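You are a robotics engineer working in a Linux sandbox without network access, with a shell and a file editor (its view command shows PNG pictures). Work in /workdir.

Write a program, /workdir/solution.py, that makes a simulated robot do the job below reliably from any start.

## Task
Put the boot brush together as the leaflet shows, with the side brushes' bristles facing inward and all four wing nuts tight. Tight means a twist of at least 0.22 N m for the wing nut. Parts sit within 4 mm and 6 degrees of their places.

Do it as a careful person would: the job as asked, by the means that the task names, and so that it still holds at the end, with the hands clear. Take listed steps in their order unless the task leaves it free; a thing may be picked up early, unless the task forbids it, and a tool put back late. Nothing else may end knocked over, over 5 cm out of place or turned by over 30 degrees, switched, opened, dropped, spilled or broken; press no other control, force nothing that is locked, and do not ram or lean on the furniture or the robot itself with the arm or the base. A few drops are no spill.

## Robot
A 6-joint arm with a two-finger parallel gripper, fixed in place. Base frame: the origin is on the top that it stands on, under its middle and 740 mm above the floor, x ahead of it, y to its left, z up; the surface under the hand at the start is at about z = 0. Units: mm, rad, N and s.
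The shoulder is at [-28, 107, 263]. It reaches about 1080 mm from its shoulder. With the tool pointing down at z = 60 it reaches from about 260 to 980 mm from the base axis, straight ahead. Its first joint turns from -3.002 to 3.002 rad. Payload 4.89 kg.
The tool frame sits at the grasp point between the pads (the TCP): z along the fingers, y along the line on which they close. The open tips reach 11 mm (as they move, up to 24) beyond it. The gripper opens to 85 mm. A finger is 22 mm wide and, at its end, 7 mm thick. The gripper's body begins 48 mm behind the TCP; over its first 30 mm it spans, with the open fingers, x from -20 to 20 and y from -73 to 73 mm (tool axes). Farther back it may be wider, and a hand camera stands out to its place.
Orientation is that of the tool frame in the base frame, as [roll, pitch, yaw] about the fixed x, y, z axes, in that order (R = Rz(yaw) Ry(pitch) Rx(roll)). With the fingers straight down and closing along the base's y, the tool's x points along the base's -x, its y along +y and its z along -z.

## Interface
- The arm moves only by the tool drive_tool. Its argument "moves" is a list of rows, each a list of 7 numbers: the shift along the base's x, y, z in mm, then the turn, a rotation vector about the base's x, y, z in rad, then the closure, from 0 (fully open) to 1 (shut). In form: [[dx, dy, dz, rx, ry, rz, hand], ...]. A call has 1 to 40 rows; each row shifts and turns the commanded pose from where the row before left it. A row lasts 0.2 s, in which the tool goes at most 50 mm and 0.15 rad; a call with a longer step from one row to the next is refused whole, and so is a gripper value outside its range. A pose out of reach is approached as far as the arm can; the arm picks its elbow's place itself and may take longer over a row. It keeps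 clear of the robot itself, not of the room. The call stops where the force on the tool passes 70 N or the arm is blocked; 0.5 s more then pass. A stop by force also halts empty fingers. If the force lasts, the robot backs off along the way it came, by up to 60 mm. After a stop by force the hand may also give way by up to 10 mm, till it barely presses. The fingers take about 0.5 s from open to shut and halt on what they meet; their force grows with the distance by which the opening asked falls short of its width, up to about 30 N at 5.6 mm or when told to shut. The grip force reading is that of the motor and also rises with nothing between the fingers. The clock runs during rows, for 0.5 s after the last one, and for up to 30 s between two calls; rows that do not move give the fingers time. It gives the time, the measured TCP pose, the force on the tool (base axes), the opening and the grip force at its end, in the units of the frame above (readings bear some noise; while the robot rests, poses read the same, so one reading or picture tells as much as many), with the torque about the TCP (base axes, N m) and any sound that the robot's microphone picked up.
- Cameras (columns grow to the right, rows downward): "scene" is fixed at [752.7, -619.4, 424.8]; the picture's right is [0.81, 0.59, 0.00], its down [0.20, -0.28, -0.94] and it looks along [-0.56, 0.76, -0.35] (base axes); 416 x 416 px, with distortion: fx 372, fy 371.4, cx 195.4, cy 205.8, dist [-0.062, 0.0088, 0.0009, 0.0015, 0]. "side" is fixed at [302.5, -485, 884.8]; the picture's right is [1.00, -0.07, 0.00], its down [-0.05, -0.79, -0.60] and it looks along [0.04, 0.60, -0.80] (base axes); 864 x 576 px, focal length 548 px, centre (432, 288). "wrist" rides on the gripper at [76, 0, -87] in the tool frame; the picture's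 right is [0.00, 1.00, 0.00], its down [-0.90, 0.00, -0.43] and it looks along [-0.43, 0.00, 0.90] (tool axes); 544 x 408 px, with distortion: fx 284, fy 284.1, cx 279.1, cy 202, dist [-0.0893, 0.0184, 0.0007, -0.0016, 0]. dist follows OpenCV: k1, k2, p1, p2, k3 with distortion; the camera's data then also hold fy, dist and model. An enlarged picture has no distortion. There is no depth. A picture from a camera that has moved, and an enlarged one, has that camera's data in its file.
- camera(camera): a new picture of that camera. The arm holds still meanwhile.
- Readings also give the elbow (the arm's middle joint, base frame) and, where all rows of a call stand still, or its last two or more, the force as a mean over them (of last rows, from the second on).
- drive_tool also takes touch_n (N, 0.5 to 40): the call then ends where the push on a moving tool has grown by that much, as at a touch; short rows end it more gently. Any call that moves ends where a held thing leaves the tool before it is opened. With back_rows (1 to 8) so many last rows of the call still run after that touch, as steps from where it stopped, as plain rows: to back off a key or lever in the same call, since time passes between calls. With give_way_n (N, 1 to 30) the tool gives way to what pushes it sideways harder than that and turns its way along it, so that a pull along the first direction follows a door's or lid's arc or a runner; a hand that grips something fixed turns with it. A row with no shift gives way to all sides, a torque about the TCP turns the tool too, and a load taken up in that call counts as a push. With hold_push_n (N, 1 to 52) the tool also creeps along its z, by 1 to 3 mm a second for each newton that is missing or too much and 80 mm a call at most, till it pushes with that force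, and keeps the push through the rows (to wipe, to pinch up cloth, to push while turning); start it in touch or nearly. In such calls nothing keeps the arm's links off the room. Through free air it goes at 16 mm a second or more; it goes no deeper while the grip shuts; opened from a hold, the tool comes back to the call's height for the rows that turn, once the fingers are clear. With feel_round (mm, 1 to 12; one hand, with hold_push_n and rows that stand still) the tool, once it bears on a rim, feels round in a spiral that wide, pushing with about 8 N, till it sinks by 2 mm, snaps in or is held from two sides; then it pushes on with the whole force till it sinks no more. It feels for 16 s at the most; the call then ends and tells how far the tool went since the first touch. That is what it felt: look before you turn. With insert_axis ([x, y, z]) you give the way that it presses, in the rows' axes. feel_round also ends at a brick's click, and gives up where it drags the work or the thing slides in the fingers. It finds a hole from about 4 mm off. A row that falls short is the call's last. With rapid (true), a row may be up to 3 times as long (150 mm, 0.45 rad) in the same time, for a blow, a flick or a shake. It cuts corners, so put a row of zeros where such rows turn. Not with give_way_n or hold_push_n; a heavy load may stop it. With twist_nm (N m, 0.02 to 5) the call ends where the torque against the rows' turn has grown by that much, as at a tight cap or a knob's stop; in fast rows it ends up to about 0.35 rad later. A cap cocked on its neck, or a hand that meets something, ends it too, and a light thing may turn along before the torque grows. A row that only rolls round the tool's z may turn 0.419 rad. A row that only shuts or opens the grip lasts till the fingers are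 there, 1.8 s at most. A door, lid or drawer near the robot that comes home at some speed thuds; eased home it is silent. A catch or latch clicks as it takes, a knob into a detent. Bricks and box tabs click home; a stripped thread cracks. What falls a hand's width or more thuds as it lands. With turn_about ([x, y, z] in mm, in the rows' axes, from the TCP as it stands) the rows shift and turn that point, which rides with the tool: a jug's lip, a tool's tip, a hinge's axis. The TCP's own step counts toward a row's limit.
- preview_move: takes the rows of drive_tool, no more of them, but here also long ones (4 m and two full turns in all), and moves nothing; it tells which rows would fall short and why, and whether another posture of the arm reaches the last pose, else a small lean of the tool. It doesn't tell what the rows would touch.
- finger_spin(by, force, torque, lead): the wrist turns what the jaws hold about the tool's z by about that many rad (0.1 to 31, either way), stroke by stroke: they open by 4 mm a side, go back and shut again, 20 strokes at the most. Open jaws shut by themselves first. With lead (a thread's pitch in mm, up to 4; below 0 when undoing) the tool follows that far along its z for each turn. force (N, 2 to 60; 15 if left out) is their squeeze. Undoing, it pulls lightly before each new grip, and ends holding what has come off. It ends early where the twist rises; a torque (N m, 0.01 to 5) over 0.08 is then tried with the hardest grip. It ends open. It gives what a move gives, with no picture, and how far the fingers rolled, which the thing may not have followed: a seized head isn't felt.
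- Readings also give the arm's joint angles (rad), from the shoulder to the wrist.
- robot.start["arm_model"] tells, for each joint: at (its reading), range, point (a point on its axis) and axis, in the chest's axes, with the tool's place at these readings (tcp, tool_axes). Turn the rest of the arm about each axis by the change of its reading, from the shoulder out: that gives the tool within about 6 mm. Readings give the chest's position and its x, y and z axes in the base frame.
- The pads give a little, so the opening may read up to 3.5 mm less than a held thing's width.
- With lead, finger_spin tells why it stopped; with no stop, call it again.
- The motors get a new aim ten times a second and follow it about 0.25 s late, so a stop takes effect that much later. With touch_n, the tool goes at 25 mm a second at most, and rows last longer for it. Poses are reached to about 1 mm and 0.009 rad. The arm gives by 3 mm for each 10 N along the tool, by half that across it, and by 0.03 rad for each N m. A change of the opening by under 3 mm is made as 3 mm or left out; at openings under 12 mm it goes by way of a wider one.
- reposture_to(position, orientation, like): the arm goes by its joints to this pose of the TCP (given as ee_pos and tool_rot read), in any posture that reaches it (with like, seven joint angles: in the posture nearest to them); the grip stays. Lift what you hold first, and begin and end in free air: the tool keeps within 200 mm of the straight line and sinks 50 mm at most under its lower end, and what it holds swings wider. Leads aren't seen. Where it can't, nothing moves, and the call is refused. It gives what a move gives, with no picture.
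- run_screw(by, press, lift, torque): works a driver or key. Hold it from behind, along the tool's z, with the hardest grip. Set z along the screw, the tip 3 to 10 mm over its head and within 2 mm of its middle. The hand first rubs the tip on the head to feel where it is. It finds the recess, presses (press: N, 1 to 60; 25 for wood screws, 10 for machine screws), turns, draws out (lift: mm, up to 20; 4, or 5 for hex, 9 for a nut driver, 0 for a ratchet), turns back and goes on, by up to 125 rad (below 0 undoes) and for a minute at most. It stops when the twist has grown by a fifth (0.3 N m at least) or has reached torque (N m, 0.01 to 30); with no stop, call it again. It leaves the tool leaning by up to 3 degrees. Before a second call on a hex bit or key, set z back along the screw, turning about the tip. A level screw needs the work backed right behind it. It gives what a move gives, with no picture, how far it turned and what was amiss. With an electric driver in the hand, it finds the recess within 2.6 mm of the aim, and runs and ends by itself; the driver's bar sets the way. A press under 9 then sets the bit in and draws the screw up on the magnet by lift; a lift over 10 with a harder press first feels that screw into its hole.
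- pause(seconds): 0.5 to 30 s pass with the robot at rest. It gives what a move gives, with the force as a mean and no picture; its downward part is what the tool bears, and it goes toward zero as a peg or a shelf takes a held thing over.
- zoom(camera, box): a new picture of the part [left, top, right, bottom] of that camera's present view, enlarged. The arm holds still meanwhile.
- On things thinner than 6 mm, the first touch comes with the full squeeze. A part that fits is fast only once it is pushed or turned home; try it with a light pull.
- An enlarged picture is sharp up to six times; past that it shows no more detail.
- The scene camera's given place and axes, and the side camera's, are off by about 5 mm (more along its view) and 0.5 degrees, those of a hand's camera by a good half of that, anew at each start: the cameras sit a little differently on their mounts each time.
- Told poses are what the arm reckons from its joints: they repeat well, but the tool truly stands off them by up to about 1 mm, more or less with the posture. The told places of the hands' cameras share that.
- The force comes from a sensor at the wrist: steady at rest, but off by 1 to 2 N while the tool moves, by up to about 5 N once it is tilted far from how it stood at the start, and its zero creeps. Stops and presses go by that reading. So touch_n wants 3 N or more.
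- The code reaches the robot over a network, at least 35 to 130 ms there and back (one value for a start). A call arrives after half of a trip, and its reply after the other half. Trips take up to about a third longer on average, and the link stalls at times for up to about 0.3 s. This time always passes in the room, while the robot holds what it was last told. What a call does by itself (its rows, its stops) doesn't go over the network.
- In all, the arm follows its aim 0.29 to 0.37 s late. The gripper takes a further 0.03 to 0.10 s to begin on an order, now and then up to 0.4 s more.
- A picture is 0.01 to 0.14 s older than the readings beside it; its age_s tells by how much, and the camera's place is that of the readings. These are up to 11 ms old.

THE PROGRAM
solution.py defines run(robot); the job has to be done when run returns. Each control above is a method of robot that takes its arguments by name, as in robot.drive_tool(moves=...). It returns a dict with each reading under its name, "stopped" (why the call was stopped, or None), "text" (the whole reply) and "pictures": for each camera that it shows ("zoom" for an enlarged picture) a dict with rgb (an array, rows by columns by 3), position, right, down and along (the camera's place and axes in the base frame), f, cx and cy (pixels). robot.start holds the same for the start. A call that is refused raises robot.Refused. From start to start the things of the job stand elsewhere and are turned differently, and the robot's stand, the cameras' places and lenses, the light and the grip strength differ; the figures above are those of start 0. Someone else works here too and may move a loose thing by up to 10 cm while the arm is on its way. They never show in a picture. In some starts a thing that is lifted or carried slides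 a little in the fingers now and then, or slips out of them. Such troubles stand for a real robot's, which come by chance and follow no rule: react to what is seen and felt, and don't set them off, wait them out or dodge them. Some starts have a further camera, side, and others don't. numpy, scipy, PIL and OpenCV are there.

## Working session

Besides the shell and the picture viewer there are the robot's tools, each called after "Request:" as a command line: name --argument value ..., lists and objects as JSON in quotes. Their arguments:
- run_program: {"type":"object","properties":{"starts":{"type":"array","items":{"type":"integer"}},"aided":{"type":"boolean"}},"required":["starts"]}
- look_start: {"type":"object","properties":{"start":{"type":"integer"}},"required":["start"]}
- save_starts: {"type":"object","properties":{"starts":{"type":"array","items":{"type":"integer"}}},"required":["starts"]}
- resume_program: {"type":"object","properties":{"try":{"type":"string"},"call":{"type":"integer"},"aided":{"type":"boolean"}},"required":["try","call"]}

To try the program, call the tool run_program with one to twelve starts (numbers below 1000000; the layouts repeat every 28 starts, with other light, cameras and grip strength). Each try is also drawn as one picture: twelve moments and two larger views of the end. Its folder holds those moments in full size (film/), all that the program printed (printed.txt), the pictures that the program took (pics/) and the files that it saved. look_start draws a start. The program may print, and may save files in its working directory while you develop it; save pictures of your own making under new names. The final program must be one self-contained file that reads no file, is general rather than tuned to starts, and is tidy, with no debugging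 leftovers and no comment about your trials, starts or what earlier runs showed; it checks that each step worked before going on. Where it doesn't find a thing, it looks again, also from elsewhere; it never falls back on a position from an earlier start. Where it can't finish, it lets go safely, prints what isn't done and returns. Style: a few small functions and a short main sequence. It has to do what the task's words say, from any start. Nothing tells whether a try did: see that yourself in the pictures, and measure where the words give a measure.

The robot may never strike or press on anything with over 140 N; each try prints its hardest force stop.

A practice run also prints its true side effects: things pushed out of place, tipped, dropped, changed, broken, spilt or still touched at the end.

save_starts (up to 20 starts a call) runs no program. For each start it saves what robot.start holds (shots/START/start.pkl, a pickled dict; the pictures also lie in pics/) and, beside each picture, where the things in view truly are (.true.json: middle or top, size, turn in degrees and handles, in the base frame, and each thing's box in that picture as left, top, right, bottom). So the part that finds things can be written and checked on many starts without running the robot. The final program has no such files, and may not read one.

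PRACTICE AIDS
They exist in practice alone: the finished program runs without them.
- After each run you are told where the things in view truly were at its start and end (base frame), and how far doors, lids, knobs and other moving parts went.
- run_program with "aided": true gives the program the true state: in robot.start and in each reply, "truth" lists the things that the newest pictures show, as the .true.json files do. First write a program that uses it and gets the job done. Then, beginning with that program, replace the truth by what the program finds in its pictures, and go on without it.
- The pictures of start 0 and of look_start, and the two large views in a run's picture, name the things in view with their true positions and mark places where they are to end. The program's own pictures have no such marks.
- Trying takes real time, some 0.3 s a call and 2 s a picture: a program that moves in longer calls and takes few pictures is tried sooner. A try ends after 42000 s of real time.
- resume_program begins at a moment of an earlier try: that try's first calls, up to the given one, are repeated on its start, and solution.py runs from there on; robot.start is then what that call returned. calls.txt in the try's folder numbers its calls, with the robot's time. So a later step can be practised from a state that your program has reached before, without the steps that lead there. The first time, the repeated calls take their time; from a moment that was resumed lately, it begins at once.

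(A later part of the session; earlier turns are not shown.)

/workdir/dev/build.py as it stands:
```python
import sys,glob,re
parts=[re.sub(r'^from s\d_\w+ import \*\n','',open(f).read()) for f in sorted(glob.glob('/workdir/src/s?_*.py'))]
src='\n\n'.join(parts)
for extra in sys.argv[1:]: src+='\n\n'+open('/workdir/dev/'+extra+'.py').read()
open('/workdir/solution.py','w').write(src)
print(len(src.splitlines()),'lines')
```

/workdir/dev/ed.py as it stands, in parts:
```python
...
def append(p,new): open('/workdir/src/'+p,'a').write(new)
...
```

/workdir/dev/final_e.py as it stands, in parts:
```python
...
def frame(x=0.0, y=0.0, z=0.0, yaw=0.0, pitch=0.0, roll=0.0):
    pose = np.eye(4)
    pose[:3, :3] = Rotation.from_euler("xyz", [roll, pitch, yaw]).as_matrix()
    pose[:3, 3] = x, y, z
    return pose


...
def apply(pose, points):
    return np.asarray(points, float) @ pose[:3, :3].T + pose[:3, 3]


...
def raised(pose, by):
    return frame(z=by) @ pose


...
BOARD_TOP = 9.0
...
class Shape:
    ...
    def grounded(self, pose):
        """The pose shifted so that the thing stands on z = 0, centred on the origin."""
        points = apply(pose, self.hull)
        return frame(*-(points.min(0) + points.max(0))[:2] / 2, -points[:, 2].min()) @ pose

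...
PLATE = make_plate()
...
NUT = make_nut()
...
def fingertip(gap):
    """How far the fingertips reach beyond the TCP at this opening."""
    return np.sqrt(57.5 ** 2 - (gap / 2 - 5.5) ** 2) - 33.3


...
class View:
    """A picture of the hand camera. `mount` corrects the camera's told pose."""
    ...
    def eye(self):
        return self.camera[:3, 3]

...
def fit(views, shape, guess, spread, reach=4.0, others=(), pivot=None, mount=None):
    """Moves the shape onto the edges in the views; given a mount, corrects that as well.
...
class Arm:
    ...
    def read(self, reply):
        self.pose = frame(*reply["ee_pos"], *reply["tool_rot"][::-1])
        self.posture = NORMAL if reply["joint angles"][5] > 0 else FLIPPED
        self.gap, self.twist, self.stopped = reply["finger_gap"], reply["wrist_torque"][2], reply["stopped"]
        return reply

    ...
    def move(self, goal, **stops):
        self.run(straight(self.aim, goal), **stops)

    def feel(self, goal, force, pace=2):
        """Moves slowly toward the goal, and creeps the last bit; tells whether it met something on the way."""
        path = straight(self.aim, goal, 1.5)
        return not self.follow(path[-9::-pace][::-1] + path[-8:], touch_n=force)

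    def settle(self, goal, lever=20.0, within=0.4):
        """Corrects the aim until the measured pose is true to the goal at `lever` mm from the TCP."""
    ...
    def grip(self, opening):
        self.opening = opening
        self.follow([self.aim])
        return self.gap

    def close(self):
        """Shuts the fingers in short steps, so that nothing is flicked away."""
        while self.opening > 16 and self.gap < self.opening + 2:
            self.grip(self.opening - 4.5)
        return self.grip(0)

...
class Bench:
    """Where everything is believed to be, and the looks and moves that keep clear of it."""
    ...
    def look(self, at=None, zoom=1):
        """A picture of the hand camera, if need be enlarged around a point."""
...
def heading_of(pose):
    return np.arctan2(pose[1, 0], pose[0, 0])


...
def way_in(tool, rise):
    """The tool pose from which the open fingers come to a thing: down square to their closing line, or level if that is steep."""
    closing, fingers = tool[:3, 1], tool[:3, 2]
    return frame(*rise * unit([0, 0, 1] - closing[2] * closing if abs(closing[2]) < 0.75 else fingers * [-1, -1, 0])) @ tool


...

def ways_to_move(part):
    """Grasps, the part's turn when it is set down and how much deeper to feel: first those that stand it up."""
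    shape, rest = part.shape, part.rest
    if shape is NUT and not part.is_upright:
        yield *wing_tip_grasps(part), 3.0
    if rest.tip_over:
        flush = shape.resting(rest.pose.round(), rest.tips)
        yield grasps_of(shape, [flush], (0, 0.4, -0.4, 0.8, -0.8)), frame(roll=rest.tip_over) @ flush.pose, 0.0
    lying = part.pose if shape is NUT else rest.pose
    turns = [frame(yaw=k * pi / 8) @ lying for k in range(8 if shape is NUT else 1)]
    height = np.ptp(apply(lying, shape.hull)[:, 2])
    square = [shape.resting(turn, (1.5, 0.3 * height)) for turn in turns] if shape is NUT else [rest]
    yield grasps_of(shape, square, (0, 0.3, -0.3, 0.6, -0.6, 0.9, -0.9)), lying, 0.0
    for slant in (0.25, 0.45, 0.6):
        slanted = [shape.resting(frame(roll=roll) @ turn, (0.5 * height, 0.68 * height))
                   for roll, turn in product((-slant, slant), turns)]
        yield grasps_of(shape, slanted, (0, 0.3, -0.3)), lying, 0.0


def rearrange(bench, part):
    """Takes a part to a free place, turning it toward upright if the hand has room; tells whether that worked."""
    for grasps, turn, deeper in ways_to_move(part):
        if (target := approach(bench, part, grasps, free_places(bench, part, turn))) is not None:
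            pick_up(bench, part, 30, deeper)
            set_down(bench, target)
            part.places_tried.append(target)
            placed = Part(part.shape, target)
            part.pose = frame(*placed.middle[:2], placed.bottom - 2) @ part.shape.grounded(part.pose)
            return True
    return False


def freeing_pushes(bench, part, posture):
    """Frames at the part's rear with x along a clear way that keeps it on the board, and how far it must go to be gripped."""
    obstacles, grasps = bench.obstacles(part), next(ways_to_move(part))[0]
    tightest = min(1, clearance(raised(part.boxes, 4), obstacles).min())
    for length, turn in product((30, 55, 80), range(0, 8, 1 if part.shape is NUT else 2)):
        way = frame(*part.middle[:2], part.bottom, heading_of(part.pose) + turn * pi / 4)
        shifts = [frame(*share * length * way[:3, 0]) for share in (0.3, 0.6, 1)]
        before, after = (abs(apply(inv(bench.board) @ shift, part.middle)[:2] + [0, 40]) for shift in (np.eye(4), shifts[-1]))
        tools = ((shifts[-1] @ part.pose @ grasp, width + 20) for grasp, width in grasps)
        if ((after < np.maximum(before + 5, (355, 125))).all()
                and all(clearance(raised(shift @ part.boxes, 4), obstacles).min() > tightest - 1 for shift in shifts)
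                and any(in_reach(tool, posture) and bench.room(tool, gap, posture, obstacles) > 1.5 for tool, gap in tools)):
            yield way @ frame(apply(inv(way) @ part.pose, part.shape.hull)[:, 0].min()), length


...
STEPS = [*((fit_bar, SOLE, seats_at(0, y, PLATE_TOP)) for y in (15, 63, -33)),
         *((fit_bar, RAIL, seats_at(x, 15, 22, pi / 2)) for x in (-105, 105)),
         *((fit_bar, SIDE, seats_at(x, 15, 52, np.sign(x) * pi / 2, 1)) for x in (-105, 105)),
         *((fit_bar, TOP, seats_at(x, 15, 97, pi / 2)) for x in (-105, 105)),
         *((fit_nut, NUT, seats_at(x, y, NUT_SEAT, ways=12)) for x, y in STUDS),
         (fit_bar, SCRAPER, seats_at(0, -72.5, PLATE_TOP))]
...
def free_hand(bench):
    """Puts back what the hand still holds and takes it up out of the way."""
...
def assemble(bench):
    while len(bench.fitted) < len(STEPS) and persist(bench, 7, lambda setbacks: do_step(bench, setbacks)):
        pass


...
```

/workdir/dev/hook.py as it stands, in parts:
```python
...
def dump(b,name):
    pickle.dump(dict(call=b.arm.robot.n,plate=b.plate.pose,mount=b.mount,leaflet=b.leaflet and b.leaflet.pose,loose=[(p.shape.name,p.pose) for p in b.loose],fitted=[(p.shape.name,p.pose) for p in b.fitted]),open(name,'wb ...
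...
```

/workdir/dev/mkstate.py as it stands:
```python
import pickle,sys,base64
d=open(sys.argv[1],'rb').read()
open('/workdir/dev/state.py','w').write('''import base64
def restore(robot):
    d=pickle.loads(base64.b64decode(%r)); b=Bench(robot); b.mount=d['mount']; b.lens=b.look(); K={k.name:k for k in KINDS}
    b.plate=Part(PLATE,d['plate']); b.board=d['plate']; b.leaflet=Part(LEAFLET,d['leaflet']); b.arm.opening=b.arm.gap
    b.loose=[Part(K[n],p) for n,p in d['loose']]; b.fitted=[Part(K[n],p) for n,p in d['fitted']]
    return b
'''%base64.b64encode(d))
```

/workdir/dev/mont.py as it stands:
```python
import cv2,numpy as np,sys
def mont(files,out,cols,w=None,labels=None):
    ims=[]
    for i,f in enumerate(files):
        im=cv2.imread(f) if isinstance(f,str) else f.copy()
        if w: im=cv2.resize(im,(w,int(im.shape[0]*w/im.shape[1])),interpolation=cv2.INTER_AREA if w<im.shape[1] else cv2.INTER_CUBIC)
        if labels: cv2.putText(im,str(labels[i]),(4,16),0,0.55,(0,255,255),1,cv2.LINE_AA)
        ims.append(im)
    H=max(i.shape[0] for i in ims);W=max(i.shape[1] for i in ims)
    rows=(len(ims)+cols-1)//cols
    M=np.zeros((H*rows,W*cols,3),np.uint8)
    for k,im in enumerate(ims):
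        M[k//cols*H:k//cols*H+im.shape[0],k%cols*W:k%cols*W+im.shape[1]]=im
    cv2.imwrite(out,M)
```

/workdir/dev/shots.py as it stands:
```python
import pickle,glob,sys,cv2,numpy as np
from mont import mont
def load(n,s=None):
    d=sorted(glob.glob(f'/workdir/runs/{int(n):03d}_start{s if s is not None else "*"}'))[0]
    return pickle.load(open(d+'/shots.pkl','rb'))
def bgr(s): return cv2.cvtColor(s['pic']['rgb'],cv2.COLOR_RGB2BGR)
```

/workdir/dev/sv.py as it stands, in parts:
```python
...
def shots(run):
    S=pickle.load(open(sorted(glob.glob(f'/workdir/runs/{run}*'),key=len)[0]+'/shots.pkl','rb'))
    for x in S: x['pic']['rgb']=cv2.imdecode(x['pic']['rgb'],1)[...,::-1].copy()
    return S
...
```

View /workdir/dev/m.png

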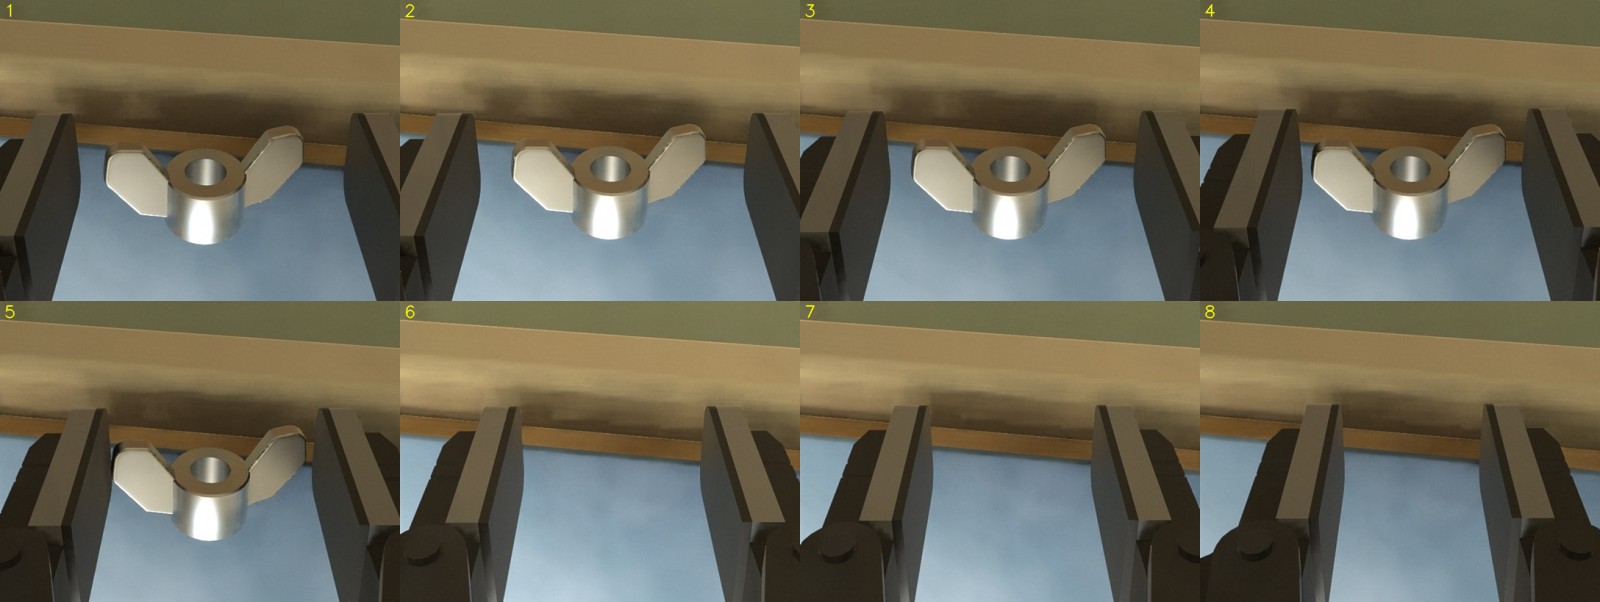

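```bash
cd /workdir && cat dev/dv.py | head -40; cat > dev/d31.py <<'E'
import sys,pickle,cv2; sys.path.insert(0,'dev')
from final_e import *
np.set_printoptions(suppress=True,precision=2,linewidth=200)
S=pickle.load(open('runs/045_start388/shots.pkl','rb'))
print([t for t in S[0]['truth'] if t['name']=='wing nut' and t['centre'][2]<100])
print([t for t in S[0]['truth'] if 'board' in t['name']])
import json
def V(n):
    j=json.load(open(f'runs/044_start388/pics/{n}.json')); j['rgb']=cv2.imread(f'runs/044_start388/pics/{n}.png')[...,::-1]
    return View(j,frame(0,0,2000),85,np.eye(4))
vs=[V('931_zoom'),V('934_zoom'),V('939_zoom')]
res=[]
for spin in np.arange(-0.7,0.71,0.1):
  for yaw in (-136,44):
    g=frame(-1,374,9,np.radians(yaw))@NUT.grounded(frame(roll=pi/2)@frame(yaw=0.33))@frame(yaw=spin-0.33)
    r=fit(vs,NUT,g,(10,10,6,0.15,0.15,0.2),4,mount=np.eye(4)); res.append((r.quality,spin,r))
for q,spin,r in sorted(res,key=lambda x:-x[0])[:5]:
    print('%.2f %.1f'%(q,spin),r.pose[:3,3],'wings',r.pose[:3,0],'top',r.pose[:3,2],'tips',apply(r.pose,[[20.3,0,16],[-20.3,0,16]]).ravel())
E
python3 dev/d31.py
```

```text
import sys; sys.path.insert(0,'/workdir/src')
from s8_main import *
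from shots import *; import time
def truths(S):
    out={}
    for x in S:
        for t in x['truth'] or []: out[(t['name'],tuple(np.round(np.array(t['centre'])/5)))]=t
    return list(out.values())
def draw(view,items,z=1,col=(0,255,255)):
    im=cv2.resize(cv2.cvtColor(view.picture['rgb'],cv2.COLOR_RGB2BGR),None,fx=z,fy=z,interpolation=cv2.INTER_CUBIC)
    for shape,T in items:
        p=apply(T,facing_edges(shape,apply(inv(T),view.eye))[:,:3]); p=p[view.shows(p)]
        for u,v in (view.project(p)+.5)*z-.5: cv2.circle(im,(int(round(u*8)),int(round(v*8))),4,col,-1,cv2.LINE_AA,3)
    return im
[{'name': 'wing nut', 'centre': [-1.0, 374.0, 17.0], 'size': [42.0, 17.0, 21.0], 'yaw': -136.0, 'tilt': 90, 'foot_top_z': [2.0, 32.0]}]
[{'name': 'blue work board', 'centre': [335.0, 166.0, 5.0], 'size': [770.0, 310.0, 9.0], 'yaw': -45.0, 'tilt': 0, 'foot_top_z': [0.0, 9.0]}]
0.67 0.3 [  7.15 366.62  15.34] wings [-0.68 -0.66  0.33] top [-0.7   0.72 -0.  ] tips [-17.74 364.7   22.05   9.69 391.45   8.6 ]
0.67 -0.0 [  7.15 366.61  15.31] wings [-0.68 -0.66  0.33] top [-0.7   0.72  0.  ] tips [-17.73 364.7   22.02   9.72 391.46   8.65]
0.67 0.1 [  7.15 366.62  15.33] wings [-0.68 -0.66  0.33] top [-0.7   0.72 -0.  ] tips [-17.74 364.7   22.03   9.7  391.45   8.62]
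0.67 0.4 [  7.15 366.62  15.35] wings [-0.68 -0.66  0.33] top [-0.7   0.72 -0.  ] tips [-17.74 364.7   22.07   9.68 391.44   8.59]
0.67 0.7 [  7.15 366.63  15.36] wings [-0.67 -0.66  0.33] top [-0.7   0.71 -0.  ] tips [-17.72 364.7   22.11   9.64 391.43   8.53]
```

```bash
cd /workdir && grep -l "missed the wing nut$" runs/*/printed.txt | tr '\n' ' '; echo; grep -h "REARRANGE wing" runs/0[23]*/log.txt runs/04*/log.txt 2>/dev/null | wc -l; cat > dev/e23.py <<'E'
def experiment(robot):
    STATE['verbose']=True
    b=Bench(robot); arm=b.arm; arm.opening=57.0
    tool=way_in(arm.pose,-45)
    def snap():
        b.look(apply(arm.pose,[0,0,20]),3)
    met=arm.feel(raised(tool,-3),5)
    if met: tool=raised(tool, arm.pose[2, 3] - tool[2, 3] + fingertip(41) - fingertip(arm.gap) + 0.3 - 1.0)
    arm.settle(tool,within=0.6); snap()
    print(arm.close(),arm.pose[:3,3],STATE['last']['wrist_force']); snap()
    arm.move(raised(arm.aim,40)); snap(); print(arm.gap)
E
python3 dev/build.py e23 hook
```

```text
runs/014_start16/printed.txt runs/014_start24/printed.txt runs/014_start4/printed.txt runs/021_start45/printed.txt runs/022_start44/printed.txt runs/023_start13/printed.txt runs/044_start388/printed.txt 
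105
1534 lines
```

Request:
resume_program --try "044_start388" --call 885 --aided true

```text
start 388: the program ran to its end; ended at 1386 s after 18 calls; force stops 0; side effects: none; picture: runs/046_start388/film.png
truly, at the start (base frame, mm): mud scraper bar middle [491.0, -60.0, 29.0], turned -45.0 degrees; sole brush middle [260.0, 90.0, 28.0], turned -45.0 degrees; sole brush middle [76.0, 253.0, 28.0], turned -45.0 degrees; sole brush middle [416.0, -158.0, 26.0], turned 1.0 degrees; spacer rail middle [251.0, 350.0, 24.0], turned -45.0 degrees; side brush middle [231.0, 430.0, 32.0], turned 141.0 degrees; top bar middle [138.0, 463.0, 15.0], turned -45.0 degrees; spacer rail middle [520.0, 81.0, 24.0], turned -45.0 degrees; side brush middle [576.0, 25.0, 32.0], turned 135.0 degrees; top bar middle [687.0, 23.0, 15.0], turned -32.0 degrees; wing nut middle [-21.0, 291.0, 8.0], turned 126.0 degrees; wing nut middle [88.0, 343.0, 19.0], turned 45.0 degrees; wing nut middle [-2.0, 372.0, 18.0], turned -138.0 degrees; wing nut middle [185.0, 257.0, 18.0], turned -70.0 degrees; boot brush leaflet middle [527.0, 357.0, 133.0], turned -45.0 degrees; boot brush plate middle [364.0, 194.0, 67.0], turned -45.0 degrees
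truly, at the end (base frame, mm): mud scraper bar middle [491.0, -60.0, 29.0], turned -45.0 degrees; sole brush middle [375.0, 206.0, 36.0], turned -45.0 degrees; sole brush middle [408.0, 240.0, 36.0], turned 135.0 degrees; sole brush middle [341.0, 172.0, 36.0], turned -45.0 degrees; spacer rail middle [301.0, 280.0, 46.0], turned -45.0 degrees; side brush middle [311.0, 269.0, 83.0], turned -45.0 degrees; top bar middle [301.0, 280.0, 112.0], turned -44.0 degrees; spacer rail middle [450.0, 132.0, 46.0], turned -45.0 degrees; side brush middle [438.0, 142.0, 83.0], turned 135.0 degrees; top bar middle [449.0, 131.0, 112.0], turned -45.0 degrees; wing nut middle [415.0, 97.0, 128.0], turned 158.0 degrees; wing nut middle [266.0, 246.0, 128.0], turned -166.0 degrees; wing nut middle [-987.0, -230.0, -730.0], turned 94.0 degrees; wing nut middle [334.0, 314.0, 128.0], turned -142.0 degrees; mint toothpaste tube middle [240.0, 559.0, -135.0], turned -45.0 degrees; blue work board middle [335.0, 166.0, 5.0], turned -45.0 degrees
0.0 [ -3.  380.3  34.8] [-0.2, -0.4, 0.0]
0.0
real 26 s, cpu 1 s, sim 1386 s, 4 pictures
```

```bash
cd /workdir && cat > dev/e23.py <<'E'
def experiment(robot):
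    STATE['verbose']=True
    b=Bench(robot); arm=b.arm; arm.opening=57.0
    tool=way_in(arm.pose,-45)
    def snap():
        b.look(apply(arm.pose,[0,0,20]),4.5)
        return [t for t in STATE['last']['truth'] if t['name']=='wing nut' and t['centre'][2]<100]
    met=arm.feel(raised(tool,-3),5)
    if met: tool=raised(tool, arm.pose[2, 3] - tool[2, 3] + fingertip(41) - fingertip(arm.gap) + 0.3 - 1.0)
    arm.settle(tool,within=0.6); snap()
    for o in (44,43,42.5,42,41.5,41,40.5,40,39,38):
        arm.grip(o+3.2); g=arm.grip(o); t=snap(); print(o,g,[(x['centre'],x['yaw'],x['tilt'],x['foot_top_z']) for x in t])
        if not t or t[0]['centre'][2]<0: break
E
python3 dev/build.py e23 hook
```

```text
1536 lines
```

Request:
resume_program --try "044_start388" --call 885 --aided true

```text
start 388: the program ran to its end; ended at 1398 s after 32 calls; force stops 0; side effects: none; picture: runs/047_start388/film.png
truly, at the start (base frame, mm): mud scraper bar middle [491.0, -60.0, 29.0], turned -45.0 degrees; sole brush middle [260.0, 90.0, 28.0], turned -45.0 degrees; sole brush middle [76.0, 253.0, 28.0], turned -45.0 degrees; sole brush middle [416.0, -158.0, 26.0], turned 1.0 degrees; spacer rail middle [251.0, 350.0, 24.0], turned -45.0 degrees; side brush middle [231.0, 430.0, 32.0], turned 141.0 degrees; top bar middle [138.0, 463.0, 15.0], turned -45.0 degrees; spacer rail middle [520.0, 81.0, 24.0], turned -45.0 degrees; side brush middle [576.0, 25.0, 32.0], turned 135.0 degrees; top bar middle [687.0, 23.0, 15.0], turned -32.0 degrees; wing nut middle [-21.0, 291.0, 8.0], turned 126.0 degrees; wing nut middle [88.0, 343.0, 19.0], turned 45.0 degrees; wing nut middle [-2.0, 372.0, 18.0], turned -138.0 degrees; wing nut middle [185.0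, 257.0, 18.0], turned -70.0 degrees; boot brush leaflet middle [527.0, 357.0, 133.0], turned -45.0 degrees; boot brush plate middle [364.0, 194.0, 67.0], turned -45.0 degrees
truly, at the end (base frame, mm): mud scraper bar middle [491.0, -60.0, 29.0], turned -45.0 degrees; sole brush middle [375.0, 206.0, 36.0], turned -45.0 degrees; sole brush middle [408.0, 240.0, 36.0], turned 135.0 degrees; sole brush middle [341.0, 172.0, 36.0], turned -45.0 degrees; spacer rail middle [301.0, 280.0, 46.0], turned -45.0 degrees; side brush middle [311.0, 269.0, 83.0], turned -45.0 degrees; top bar middle [301.0, 280.0, 112.0], turned -44.0 degrees; spacer rail middle [450.0, 132.0, 46.0], turned -45.0 degrees; side brush middle [438.0, 142.0, 83.0], turned 135.0 degrees; top bar middle [449.0, 131.0, 112.0], turned -45.0 degrees; wing nut middle [415.0, 97.0, 128.0], turned 158.0 degrees; wing nut middle [266.0, 246.0, 128.0], turned -166.0 degrees; wing nut middle [-10.0, 399.0, -637.0], turned 119.0 degrees; wing nut middle [334.0, 314.0, 128.0], turned -142.0 degrees; mint toothpaste tube middle [240.0, 559.0, -135.0], turned -45.0 degrees; blue work board middle [335.0, 166.0, 5.0], turned -45.0 degrees
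44 44.1 [([-1.0, 374.0, 17.0], -136.0, 90, [2.0, 32.0])]
43 42.8 [([-1.0, 374.0, 17.0], -136.0, 90, [2.0, 32.0])]
42.5 42.8 [([-1.0, 374.0, 17.0], -136.0, 90, [2.0, 32.0])]
42 42.0 [([-1.0, 375.0, 17.0], -137.0, 90, [2.0, 32.0])]
41.5 42.0 [([-1.0, 375.0, 17.0], -137.0, 90, [2.0, 32.0])]
41 40.9 [([-1.0, 375.0, 17.0], -137.0, 92, [2.0, 33.0])]
40.5 41.2 [([0.0, 375.0, 17.0], -136.0, 91, [2.0, 32.0])]
40 40.5 [([0.0, 375.0, 17.0], -136.0, 100, [0.0, 34.0])]
39 38.8 [([-20.0, 433.0, -718.0], -51.0, 66, [-735.0, -702.0])]
real 42 s, cpu 1 s, sim 1398 s, 11 pictures
```

```bash
cd /workdir && python3 - <<'E'
import sys,pickle,cv2; sys.path.insert(0,'dev')
from mont import mont
S=pickle.load(open('runs/047_start388/shots.pkl','rb'))
k=[2,5,7,8,9,10]
mont([cv2.imdecode(S[i]['pic']['rgb'],1) for i in k],'dev/m.png',3,544,[S[i]['gap'] for i in k])
E
```

```text
(no output)
```

View /workdir/dev/m.png

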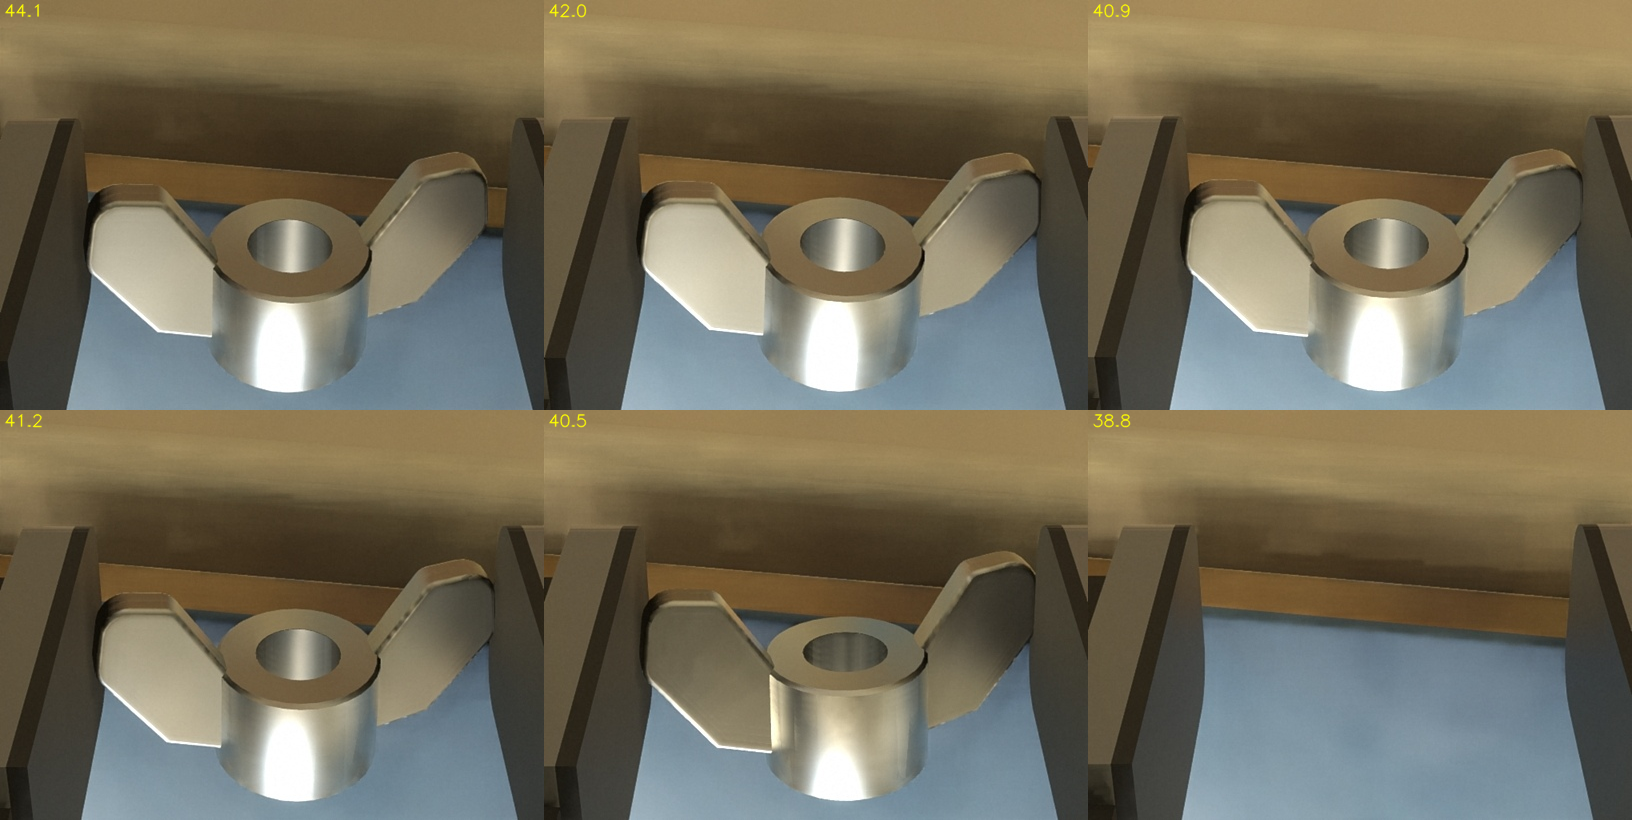

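```bash
cd /workdir && cat > dev/d32.py <<'E'
import json,glob,numpy as np
for s in range(28):
    T={}
    for f in glob.glob(f'shots/{s}/pics/*.true.json')+glob.glob(f'shots/{s}/*.true.json'):
        j=json.load(open(f)); j=j if isinstance(j,list) else j.get('things',j)
        for t in j: T[(t['name'],tuple(t['centre']))]=t
    T=list(T.values())
    sb=[t for t in T if 'plate' in t['name']]; bd=[t for t in T if 'work board' in t['name']]
    if sb: c=np.array(sb[0]['centre'][:2])-28.3
    elif bd: c=np.array(bd[0]['centre'][:2])
    else: print(s,'?',[t['centre'] for t in T if t['name']=='wing nut' and t['tilt']>20]); continue
    out=[]
    for t in T:
        if t['name']=='wing nut' and t['tilt']>20:
            d=np.array(t['centre'][:2])-c; x,y=(d[0]-d[1])*.7071,(d[0]+d[1])*.7071
            near=abs(x)>358 or abs(abs(y)-155)<27
            out.append('%s(%d,%d,%d|%d|%d)'%('*' if near else '',x,y,t['centre'][2],t['yaw']+45,t['tilt']))
    print(s,c.round(),' '.join(out))
E
python3 dev/d32.py; grep -h "REARRANGE wing" runs/0[234]*/log.txt | awk '{print int($6)}' | sort -n | uniq -c; grep -E "REARRANGE wing|SETBACK" runs/021_start52/log.txt runs/014_start24/log.txt | cut -c1-170
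```

```text
0 [301. 202.] 
1 [301. 202.] (-297,-54,18|188|90) *(-337,-177,8|-101|90)
2 ? [[-4.0, 413.0, 18.0]]
3 [301. 202.] (-357,-65,18|2|90)
4 [301. 202.] (-321,-56,18|28|90) *(-341,168,8|16|90) (-199,-53,18|-37|90)
5 ? [[269.0, 276.0, 18.0], [118.0, 227.0, 9.0], [279.0, 323.0, 10.0], [245.0, 109.0, 18.0]]
6 [367. -98.] (-340,231,18|167|90) (-277,209,18|220|90) *(-254,133,18|-42|90)
7 [301. 202.] *(-374,-51,18|-98|90) (-316,-38,18|115|90) (-173,-35,18|-134|90)
8 ? [[32.0, 430.0, 18.0], [-68.0, 296.0, 9.0], [100.0, 350.0, 18.0], [163.0, 310.0, 18.0]]
9 [301. 202.] (-205,-34,18|76|90)
10 ? [[22.0, 427.0, 18.0], [54.0, 363.0, 18.0]]
11 ? [[-62.0, 316.0, 8.0], [42.0, 419.0, 18.0]]
12 ? [[-67.0, 323.0, 9.0], [26.0, 387.0, 18.0], [148.0, 288.0, 18.0]]
13 ? [[307.0, 162.0, 18.0]]
14 ? [[27.0, 414.0, 8.0], [119.0, 283.0, 18.0]]
15 [301. 202.] (-354,-78,18|182|90) (-173,-69,18|-123|90)
16 [301. 202.] (-280,-52,18|-72|90) (-297,-191,9|12|90)
17 [442.  60.] *(-364,-34,18|29|90) *(-329,-176,9|214|90) (-287,-20,18|-7|90) (-172,-49,18|-61|90)
18 [367. -98.] (-287,222,18|43|90)
19 [301. 202.] 
20 [301. 202.] (-305,-190,9|-21|90) *(-365,-39,18|-106|90)
21 [301. 202.] (-194,-65,18|87|90)
22 [336. 166.] *(-298,-167,9|173|90) *(-394,-122,8|74|90) (-357,-59,18|91|90)
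23 [301. 202.] (-345,-38,18|14|90) (-255,-37,18|134|90)
24 [336. 166.] *(-340,-163,8|171|90) *(-384,-92,18|-93|90) (-171,-42,18|-25|90)
25 [336. 166.] (-274,44,18|21|90) (-296,-46,18|178|90)
26 [301. 202.] (-321,-67,18|155|90) *(-318,-180,8|-93|90)
27 [301. 202.] *(-378,-55,18|-93|90) (-320,-62,18|-66|90) (-257,-56,18|55|90)
      5 0
      1 3
      1 13
      1 14
      3 15
      7 16
      8 17
      2 18
      1 19
     11 27
     39 28
      3 29
      1 30
      1 31
      2 40
     19 41
runs/021_start52/log.txt: 680.8 REARRANGE wing(-168,-83,-1.2|-25|90) True gap 31.8 -> wing(-238,-43,0.0|125|24)
runs/021_start52/log.txt: 866.4 REARRANGE wing(-341,-206,-9.7|170|89) True gap 28.5 -> wing(-319,-44,0.0|145|23)
runs/021_start52/log.txt:1052.7 REARRANGE wing(-384,-133,-0.7|-91|89) True gap 29.2 -> wing(-319,-99,0.0|145|23)
runs/014_start24/log.txt: 492.3 SETBACK the fingers missed the wing nut pick_up/stand_up/fit_nut/_run_code/_run_module_as_main
runs/014_start24/log.txt: 741.2 SETBACK the wing nut is no longer where it was inspect/stand_up/fit_nut/_run_code/_run_module_as_main
runs/014_start24/log.txt: 812.1 SETBACK the wing nut is no longer where it was inspect/stand_up/fit_nut/_run_code/_run_module_as_main
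runs/014_start24/log.txt: 866.6 SETBACK the wing nut is no longer where it was inspect/fit_nut/_run_code/_run_module_as_main
runs/014_start24/log.txt: 940.2 SETBACK the wing nut is no longer where it was inspect/stand_up/fit_nut/_run_code/_run_module_as_main
```

```bash
cd /workdir && cp -r src dev/src_v8 && python3 - <<'E'
p='src/s6_handling.py'; s=open(p).read()
s=s.replace('''def ways_to_move(part):
    """Grasps, the part's turn when it is set down and how much deeper to feel: first those that stand it up."""
    shape, rest = part.shape, part.rest
    if shape is NUT and not part.is_upright:
''','''def wing_overhangs(bench, nut):
    """Whether a lying nut may have nothing under its lower wing, so that a squeeze on the wing tips would flick it away."""
    x, y, _ = min(apply(inv(bench.board) @ nut.pose, [[-20, 0, 16], [20, 0, 16]]), key=lambda tip: tip[2])
    return abs(x) > 381 or (abs(y + 40) > 151 and nut.bottom > BOARD_TOP / 2)


def ways_to_move(bench, part):
    """Grasps, the part's turn when it is set down and how much deeper to feel: first those that stand it up."""
    shape, rest = part.shape, part.rest
    if shape is NUT and not part.is_upright and not wing_overhangs(bench, part):
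''')
s=s.replace('in ways_to_move(part):','in ways_to_move(bench, part):').replace('next(ways_to_move(part))','next(ways_to_move(bench, part))')
open(p,'w').write(s)
E
grep -n "ways_to_move" src/*.py; cat > dev/d33.py <<'E'
import sys,pickle,cv2,json,glob,os; sys.path.insert(0,'dev')
from final_e import *
np.set_printoptions(suppress=True,precision=3,linewidth=200)
S=pickle.load(open('runs/045_start388/shots.pkl','rb'))
def told(j):
    T=np.eye(4); T[:3]=np.c_[j['right'],j['down'],j['along'],j['position']]; return T
M=inv(S[0]['pose'])@told(S[0]['pic'])
fs=sorted((f for f in glob.glob('runs/044_start388/pics/*.json') if not os.path.basename(f).startswith('000_')),key=lambda f:int(os.path.basename(f).split('_')[0]))
def V(f):
    j=json.load(open(f)); j['rgb']=cv2.imread(f[:-4]+'png')[...,::-1]
    return View(j,told(j)@inv(M),85,np.eye(4))
vs=[V(f) for f in fs[:5]]
r=fit(vs,PLATE,frame(364,194,9,-pi/4),(12,12,0.3,0.001,0.001,0.02),28,mount=np.eye(4)); print(r.quality,r.pose,r.mount)
P=frame(*r.pose[:2,3],9,heading_of(r.pose))
nut=frame(-1,374,9,np.radians(-136))@NUT.rests[2].pose
pickle.dump(dict(call=885,plate=P,mount=r.mount,leaflet=frame(527,357,0,-pi/4),loose=[('wing nut',nut),('mud scraper bar',frame(491,-60,9,-pi/4))],
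  fitted=[(sh.name,P@seats[0]) for _,sh,seats in STEPS[:12]]),open('dev/s388.pkl','wb'))
E
python3 dev/d33.py && python3 dev/mkstate.py dev/s388.pkl && cat > dev/e24.py <<'E'
def experiment(robot):
    b=restore(robot); b.arm.move(raised(b.arm.aim,60)); assemble(b); free_hand(b); print(len(b.fitted))
E
python3 dev/build.py e24 hook state
```

```text
src/s6_handling.py:199:def ways_to_move(bench, part):
src/s6_handling.py:220:    for grasps, turn, deeper in ways_to_move(bench, part):
src/s6_handling.py:233:    obstacles, grasps = bench.obstacles(part), next(ways_to_move(bench, part))[0]
0.8306249276442885 [[  0.706   0.708  -0.    364.631]
 [ -0.708   0.706  -0.    194.492]
 [ -0.      0.      1.      9.013]
 [  0.      0.      0.      1.   ]] [[ 1.    -0.001  0.002 -2.558]
 [ 0.001  1.     0.001 -0.263]
 [-0.002 -0.001  1.    -1.43 ]
 [ 0.     0.     0.     1.   ]]
1539 lines
```

Request:
resume_program --try "044_start388" --call 885 --aided true

```text
start 388: the program ran to its end; ended at 2146 s after 568 calls; force stops 0; side effects: none; picture: runs/048_start388/film.png
truly, at the start (base frame, mm): mud scraper bar middle [491.0, -60.0, 29.0], turned -45.0 degrees; sole brush middle [260.0, 90.0, 28.0], turned -45.0 degrees; sole brush middle [76.0, 253.0, 28.0], turned -45.0 degrees; sole brush middle [416.0, -158.0, 26.0], turned 1.0 degrees; spacer rail middle [251.0, 350.0, 24.0], turned -45.0 degrees; side brush middle [231.0, 430.0, 32.0], turned 141.0 degrees; top bar middle [138.0, 463.0, 15.0], turned -45.0 degrees; spacer rail middle [520.0, 81.0, 24.0], turned -45.0 degrees; side brush middle [576.0, 25.0, 32.0], turned 135.0 degrees; top bar middle [687.0, 23.0, 15.0], turned -32.0 degrees; wing nut middle [-21.0, 291.0, 8.0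], turned 126.0 degrees; wing nut middle [88.0, 343.0, 19.0], turned 45.0 degrees; wing nut middle [-2.0, 372.0, 18.0], turned -138.0 degrees; wing nut middle [185.0, 257.0, 18.0], turned -70.0 degrees; boot brush leaflet middle [527.0, 357.0, 133.0], turned -45.0 degrees; boot brush plate middle [364.0, 194.0, 67.0], turned -45.0 degrees
truly, at the end (base frame, mm): mud scraper bar middle [313.0, 144.0, 37.0], turned -45.0 degrees; sole brush middle [375.0, 206.0, 36.0], turned -45.0 degrees; sole brush middle [409.0, 240.0, 36.0], turned 135.0 degrees; sole brush middle [341.0, 172.0, 36.0], turned -45.0 degrees; spacer rail middle [302.0, 280.0, 46.0], turned -45.0 degrees; side brush middle [312.0, 269.0, 83.0], turned -45.0 degrees; top bar middle [302.0, 280.0, 112.0], turned -45.0 degrees; spacer rail middle [450.0, 131.0, 46.0], turned -45.0 degrees; side brush middle [439.0, 142.0, 83.0], turned 135.0 degrees; top bar middle [450.0, 131.0, 112.0], turned -46.0 degrees; wing nut middle [415.0, 97.0, 128.0], turned 158.0 degrees; wing nut middle [267.0, 246.0, 128.0], turned -166.0 degrees; wing nut middle [483.0, 165.0, 128.0], turned 9.0 degrees; wing nut middle [335.0, 314.0, 128.0], turned -142.0 degrees; boot brush plate middle [364.0, 195.0, 67.0], turned -45.0 degrees; blue work board middle [336.0, 166.0, 5.0], turned -45.0 degrees
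Setback: a move ended early (stopped in row 2: the held thing left the tool; the commanded pose is now the measured one)
Setback: the fingers missed the wing nut
Setback: the fingers missed the wing nut
14
real 1252 s, cpu 354 s, sim 2146 s, 94 pictures
```

```bash
cd /workdir; grep -v "^ *[0-9.]* fit " runs/048_start388/log.txt | cut -c1-215 | head -60
```

```text
1375.3 INSPECT wing(-384,-131,-0.7|-91|89) shots 2
1387.7 #16 drive_tool {'touch_n': 5} ->  [-0.7, 375.1, 33.2] F [0.1, -0.3, 0.4] M [0.05, 0.04, 0.01] gap 36.9  pick_up/rearrange/rearrange/take/fit_nut/do_step/<lambda>/pe
1405.1 #29 drive_tool {'touch_n': 4} -> stopped in row 21: the force on the tool changed [67.8, 346.0, 34.4] F [-0.5, 0.2, 0.9] M [0.0, -0.01, 0.02] gap 17.7  set_down/rearrange/rearrange/take/fit_nut/do_step/<lambd
1410.5 #32 drive_tool {'touch_n': 15} ->  [67.4, 346.2, 60.0] F [0.5, 0.0, -0.5] M [-0.01, 0.11, 0.0] gap 22.8  let_go/set_down/rearrange/rearrange/take/fit_nut/do_step/<la
1411.4 REARRANGE wing(-384,-131,-0.7|-91|89) True gap 17.7 -> wing(-315,-105,0.0|-136|89)
1415.3 INSPECT wing(-317,-103,-0.3|-135|89) shots 5
1419.8 #42 preview would fall short: row 21, 22 (row 21: the arm would meet the robot's body; short by 17.0 mm and 0.0 rad; another posture of the arm reaches the last p
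1444.7 #53 drive_tool {'touch_n': 5} ->  [69.7, 351.3, 34.2] F [-0.4, -0.3, 0.8] M [0.09, -0.05, 0.0] gap 56.8  pick_up/rearrange/rearrange/take/fit_nut/do_step/<lambda>/pe
1452.5 #60 drive_tool {} -> stopped in row 1: the held thing left the tool;  [69.2, 352.9, 41.1] F [-1.8, 1.7, 4.3] M [-0.02, -0.03, 0.01] gap 27.9  grip/close/pick_up/rearrange/rearrange/take/fit_nut/do_step/
1455.7 #63 drive_tool {} -> stopped in row 2: the held thing left the tool;  [75.6, 350.3, 84.2] F [-0.5, -0.4, 0.2] M [0.05, -0.07, 0.01] gap 0.0  lift/pick_up/rearrange/rearrange/take/fit_nut/do_step/<lambd
1455.7 SETBACK a move ended early (stopped in row 2: the held thing left the tool; the commanded pose is now the measured one) lift/pick_up/rearrange/rearrange/take/fit_nut/do_step/<lambd
1462.7 #66 drive_tool {'touch_n': 20} ->  [81.1, 351.0, 133.4] F [-0.7, 0.0, 0.2] M [0.01, -0.08, 0.01] gap 19.9  free_hand/do_step/<lambda>/persist/assemble/experiment/_run_
1468.0 #67 drive_tool {'touch_n': 20} ->  [81.3, 349.9, 190.9] F [-0.1, -0.2, 0.4] M [0.06, 0.01, 0.01] gap 19.9  free_hand/do_step/<lambda>/persist/assemble/experiment/_run_
1521.4 SURVEY shots 8 cpu 111 wing(-314,-106,-0.7|155|92)
1521.4   TRUTH (105,-33,109.0|203|0) (-105,-33,109.0|-120|0) (-314,-106,-6.0|155|90) (-106,63,109.0|-96|0)
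1561.4 INSPECT wing(-314,-106,-0.9|155|90) shots 30
1586.6 #131 drive_tool {'touch_n': 5} ->  [72.3, 340.4, 34.2] F [0.3, -0.6, 5.1] M [-0.08, 0.04, 0.04] gap 57.2  pick_up/rearrange/rearrange/take/fit_nut/do_step/<lambda>/pe
1597.8 #141 drive_tool {} -> stopped in row 1: the held thing left the tool;  [72.3, 340.8, 36.5] F [2.0, -2.2, 1.2] M [0.18, 0.26, 0.0] gap 31.5  grip/close/pick_up/rearrange/rearrange/take/fit_nut/do_step/
1598.9 SETBACK the fingers missed the wing nut pick_up/rearrange/rearrange/take/fit_nut/do_step/<lambda>/pe
1605.0 #144 drive_tool {'touch_n': 20} ->  [74.3, 334.5, 86.2] F [0.6, 0.3, 0.8] M [-0.03, 0.13, 0.04] gap 19.9  free_hand/do_step/<lambda>/persist/assemble/experiment/_run_
1613.5 #145 drive_tool {'touch_n': 20} ->  [74.3, 334.1, 190.8] F [0.4, -0.4, -0.2] M [0.07, 0.12, 0.02] gap 19.9  free_hand/do_step/<lambda>/persist/assemble/experiment/_run_
1618.7 #154 preview would fall short: row 5, 6, 7, 8 (row 5: the arm would meet the robot's body; short by 19.0 mm and 0.017 rad; no clear posture reaches the last pose f
1682.5 SURVEY shots 33 cpu 109 wing(-328,-117,-1.8|-170|95)
1682.5   TRUTH (105,-33,109.0|203|0) (-106,-33,109.0|-120|0) (-328,-116,-6.0|189|90) (-106,63,109.0|-96|0)
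1723.4 INSPECT wing(-328,-117,-0.8|-171|90) shots 55
1750.3 #273 drive_tool {'touch_n': 5} ->  [54.7, 347.0, 34.0] F [0.1, 0.1, 3.5] M [-0.02, 0.03, 0.02] gap 57.2  pick_up/rearrange/rearrange/take/fit_nut/do_step/<lambda>/pe
1756.5 #278 drive_tool {} -> stopped in row 1: the held thing left the tool;  [54.0, 346.8, 36.5] F [0.6, 0.1, 0.7] M [-0.02, -0.01, 0.05] gap 39.1  grip/close/pick_up/rearrange/rearrange/take/fit_nut/do_step/
1764.4 SETBACK the fingers missed the wing nut pick_up/rearrange/rearrange/take/fit_nut/do_step/<lambda>/pe
1770.4 #287 drive_tool {'touch_n': 20} ->  [58.6, 343.5, 86.4] F [0.0, 0.2, -0.1] M [0.0, 0.03, 0.03] gap 19.9  free_hand/do_step/<lambda>/persist/assemble/experiment/_run_
1779.0 #288 drive_tool {'touch_n': 20} ->  [58.9, 343.2, 191.2] F [0.0, -0.3, -0.1] M [0.06, 0.04, 0.01] gap 19.9  free_hand/do_step/<lambda>/persist/assemble/experiment/_run_
1779.0 #289 preview would fall short: row 2, 3, 4, 5, 6, 7, 8, 10, 12, 14, 16, 19, 21, 23, 25, 27, 29, 30, 31, 32 (row 2: joint 4 at its end (1 is at the shoulder); short
1783.8 #298 preview would fall short: row 5, 6, 7, 8 (row 5: the arm would meet the robot's body; short by 19.0 mm and 0.017 rad; no clear posture reaches the last pose f
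1847.4 SURVEY shots 58 cpu 108 wing(-328,-137,1.4|-121|89)
1847.4   TRUTH (105,-33,109.0|203|0) (-106,-34,109.0|-120|0) (-329,-137,-6.0|-120|90) (-106,63,109.0|-96|0)
1894.7 INSPECT wing(-328,-137,-0.4|-121|89) shots 80
1910.2 #415 drive_tool {'touch_n': 5} ->  [35.6, 334.7, 35.3] F [-0.4, 0.4, 0.3] M [-0.05, -0.05, 0.04] gap 56.8  pick_up/rearrange/rearrange/take/fit_nut/do_step/<lambda>/pe
1919.0 #423 drive_tool {} -> stopped in row 1: the held thing left the tool;  [37.6, 335.9, 39.7] F [-0.3, 0.3, 1.7] M [0.02, -0.01, 0.02] gap 35.5  grip/close/pick_up/rearrange/rearrange/take/fit_nut/do_step/
1935.6 #430 drive_tool {'touch_n': 4} -> stopped in row 17: the force on the tool changed [54.6, 365.8, 38.3] F [-2.1, 0.6, 0.2] M [-0.14, -0.33, 0.07] gap 27.9  set_down/rearrange/rearrange/take/fit_nut/do_step/<la
1941.0 #433 drive_tool {'touch_n': 15} ->  [54.5, 365.7, 63.3] F [-2.4, 0.2, -1.1] M [-0.08, -0.38, 0.14] gap 33.6  let_go/set_down/rearrange/rearrange/take/fit_nut/do_step/<la
1942.0 REARRANGE wing(-328,-137,-0.4|-121|89) True gap 28.3 -> wing(-322,-100,0.0|100|24)
1948.4 INSPECT wing(-327,-108,-1.0|121|0) shots 83
1959.9 #447 drive_tool {'touch_n': 5} ->  [57.9, 350.5, 36.1] F [0.0, -0.8, 0.8] M [0.12, 0.03, 0.04] gap 33.6  pick_up/take/fit_nut/do_step/<lambda>/persist/assemble/exper
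1976.2 #461 drive_tool {'touch_n': 5} -> stopped in row 6: the force on the tool changed  [483.1, 164.5, 151.6] F [-0.2, 0.3, 0.3] M [-0.06, 0.01, 0.04] gap 16.7  start_thread/fit_nut/do_step/<lambda>/persist/assemb
1983.8 #462 drive_tool {'twist_nm': 0.25} ->  [482.9, 164.6, 150.8] F [-2.9, -1.8, -1.3] M [0.04, -0.03, 0.08] gap 16.7  start_thread/fit_nut/do_step/<lambda>/persist/assemble/exper
1985.1 #463 drive_tool {'touch_n': 5} -> stopped in row 4: the force on the tool changed  [482.9, 164.7, 150.8] F [-5.1, -2.2, 1.0] M [0.03, 0.05, -0.01] gap 16.7  start_thread/fit_nut/do_step/<lambda>/persist/assem
2081.6 #523 drive_tool {'twist_nm': 0.18} -> stopped in row 9: the torque grew by the amount  [485.3, 164.7, 146.2] F [0.1, -0.7, -0.1] M [0.0, 0.06, -0.19] gap 15.6  roll/run_down/fit_nut/do_step/<lambda>/persist/a
2086.1 #527 drive_tool {} ->  [485.0, 164.3, 146.2] F [-0.7, -0.7, 1.0] M [-0.04, 0.13, 0.44] gap 16.0  roll/tighten/fit_nut/do_step/<lambda>/persist/assemble/exper
2087.2 #528 drive_tool {} ->  [484.9, 164.2, 146.2] F [-1.2, -0.3, 1.3] M [-0.1, -0.03, 0.52] gap 16.0  roll/tighten/fit_nut/do_step/<lambda>/persist/assemble/exper
2091.3 FITTED wing nut call 533 real 1186
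2096.7 INSPECT mud (270,-91,-0.5|0|0) shots 89
2111.5 #546 drive_tool {'touch_n': 5} ->  [491.5, -60.7, 50.1] F [-0.2, 0.0, 0.7] M [-0.01, -0.01, 0.05] gap 31.5  pick_up/take/fit_bar/do_step/<lambda>/persist/assemble/exper
2128.0 #560 drive_tool {'touch_n': 12} ->  [313.8, 143.1, 75.4] F [-0.1, 0.0, -1.9] M [0.01, 0.0, 0.03] gap 16.0  slide_on/fit_bar/do_step/<lambda>/persist/assemble/experimen
2130.8 #561 drive_tool {'touch_n': 10} -> stopped in row 11: the force on the tool changed [313.4, 143.2, 57.6] F [0.2, 0.2, -1.7] M [-0.02, 0.02, 0.03] gap 16.0  slide_on/fit_bar/do_step/<lambda>/persist/assemble/e
2135.8 #563 drive_tool {'touch_n': 15} ->  [313.4, 143.3, 82.9] F [-0.5, 0.1, 0.0] M [0.0, -0.06, 0.01] gap 21.3  let_go/fit_bar/do_step/<lambda>/persist/assemble/experiment/
2136.7 FITTED mud scraper bar call 565 real 1244
2142.7 #567 drive_tool {'touch_n': 20} ->  [313.7, 142.8, 168.0] F [-0.1, 0.4, 0.6] M [-0.07, 0.02, 0.01] gap 26.4  free_hand/experiment/_run_code/_run_module_as_main
2145.8 #568 drive_tool {'touch_n': 20} ->  [313.4, 143.0, 189.8] F [0.6, 0.4, -0.1] M [-0.07, 0.1, 0.02] gap 26.4  free_hand/experiment/_run_code/_run_module_as_main
```

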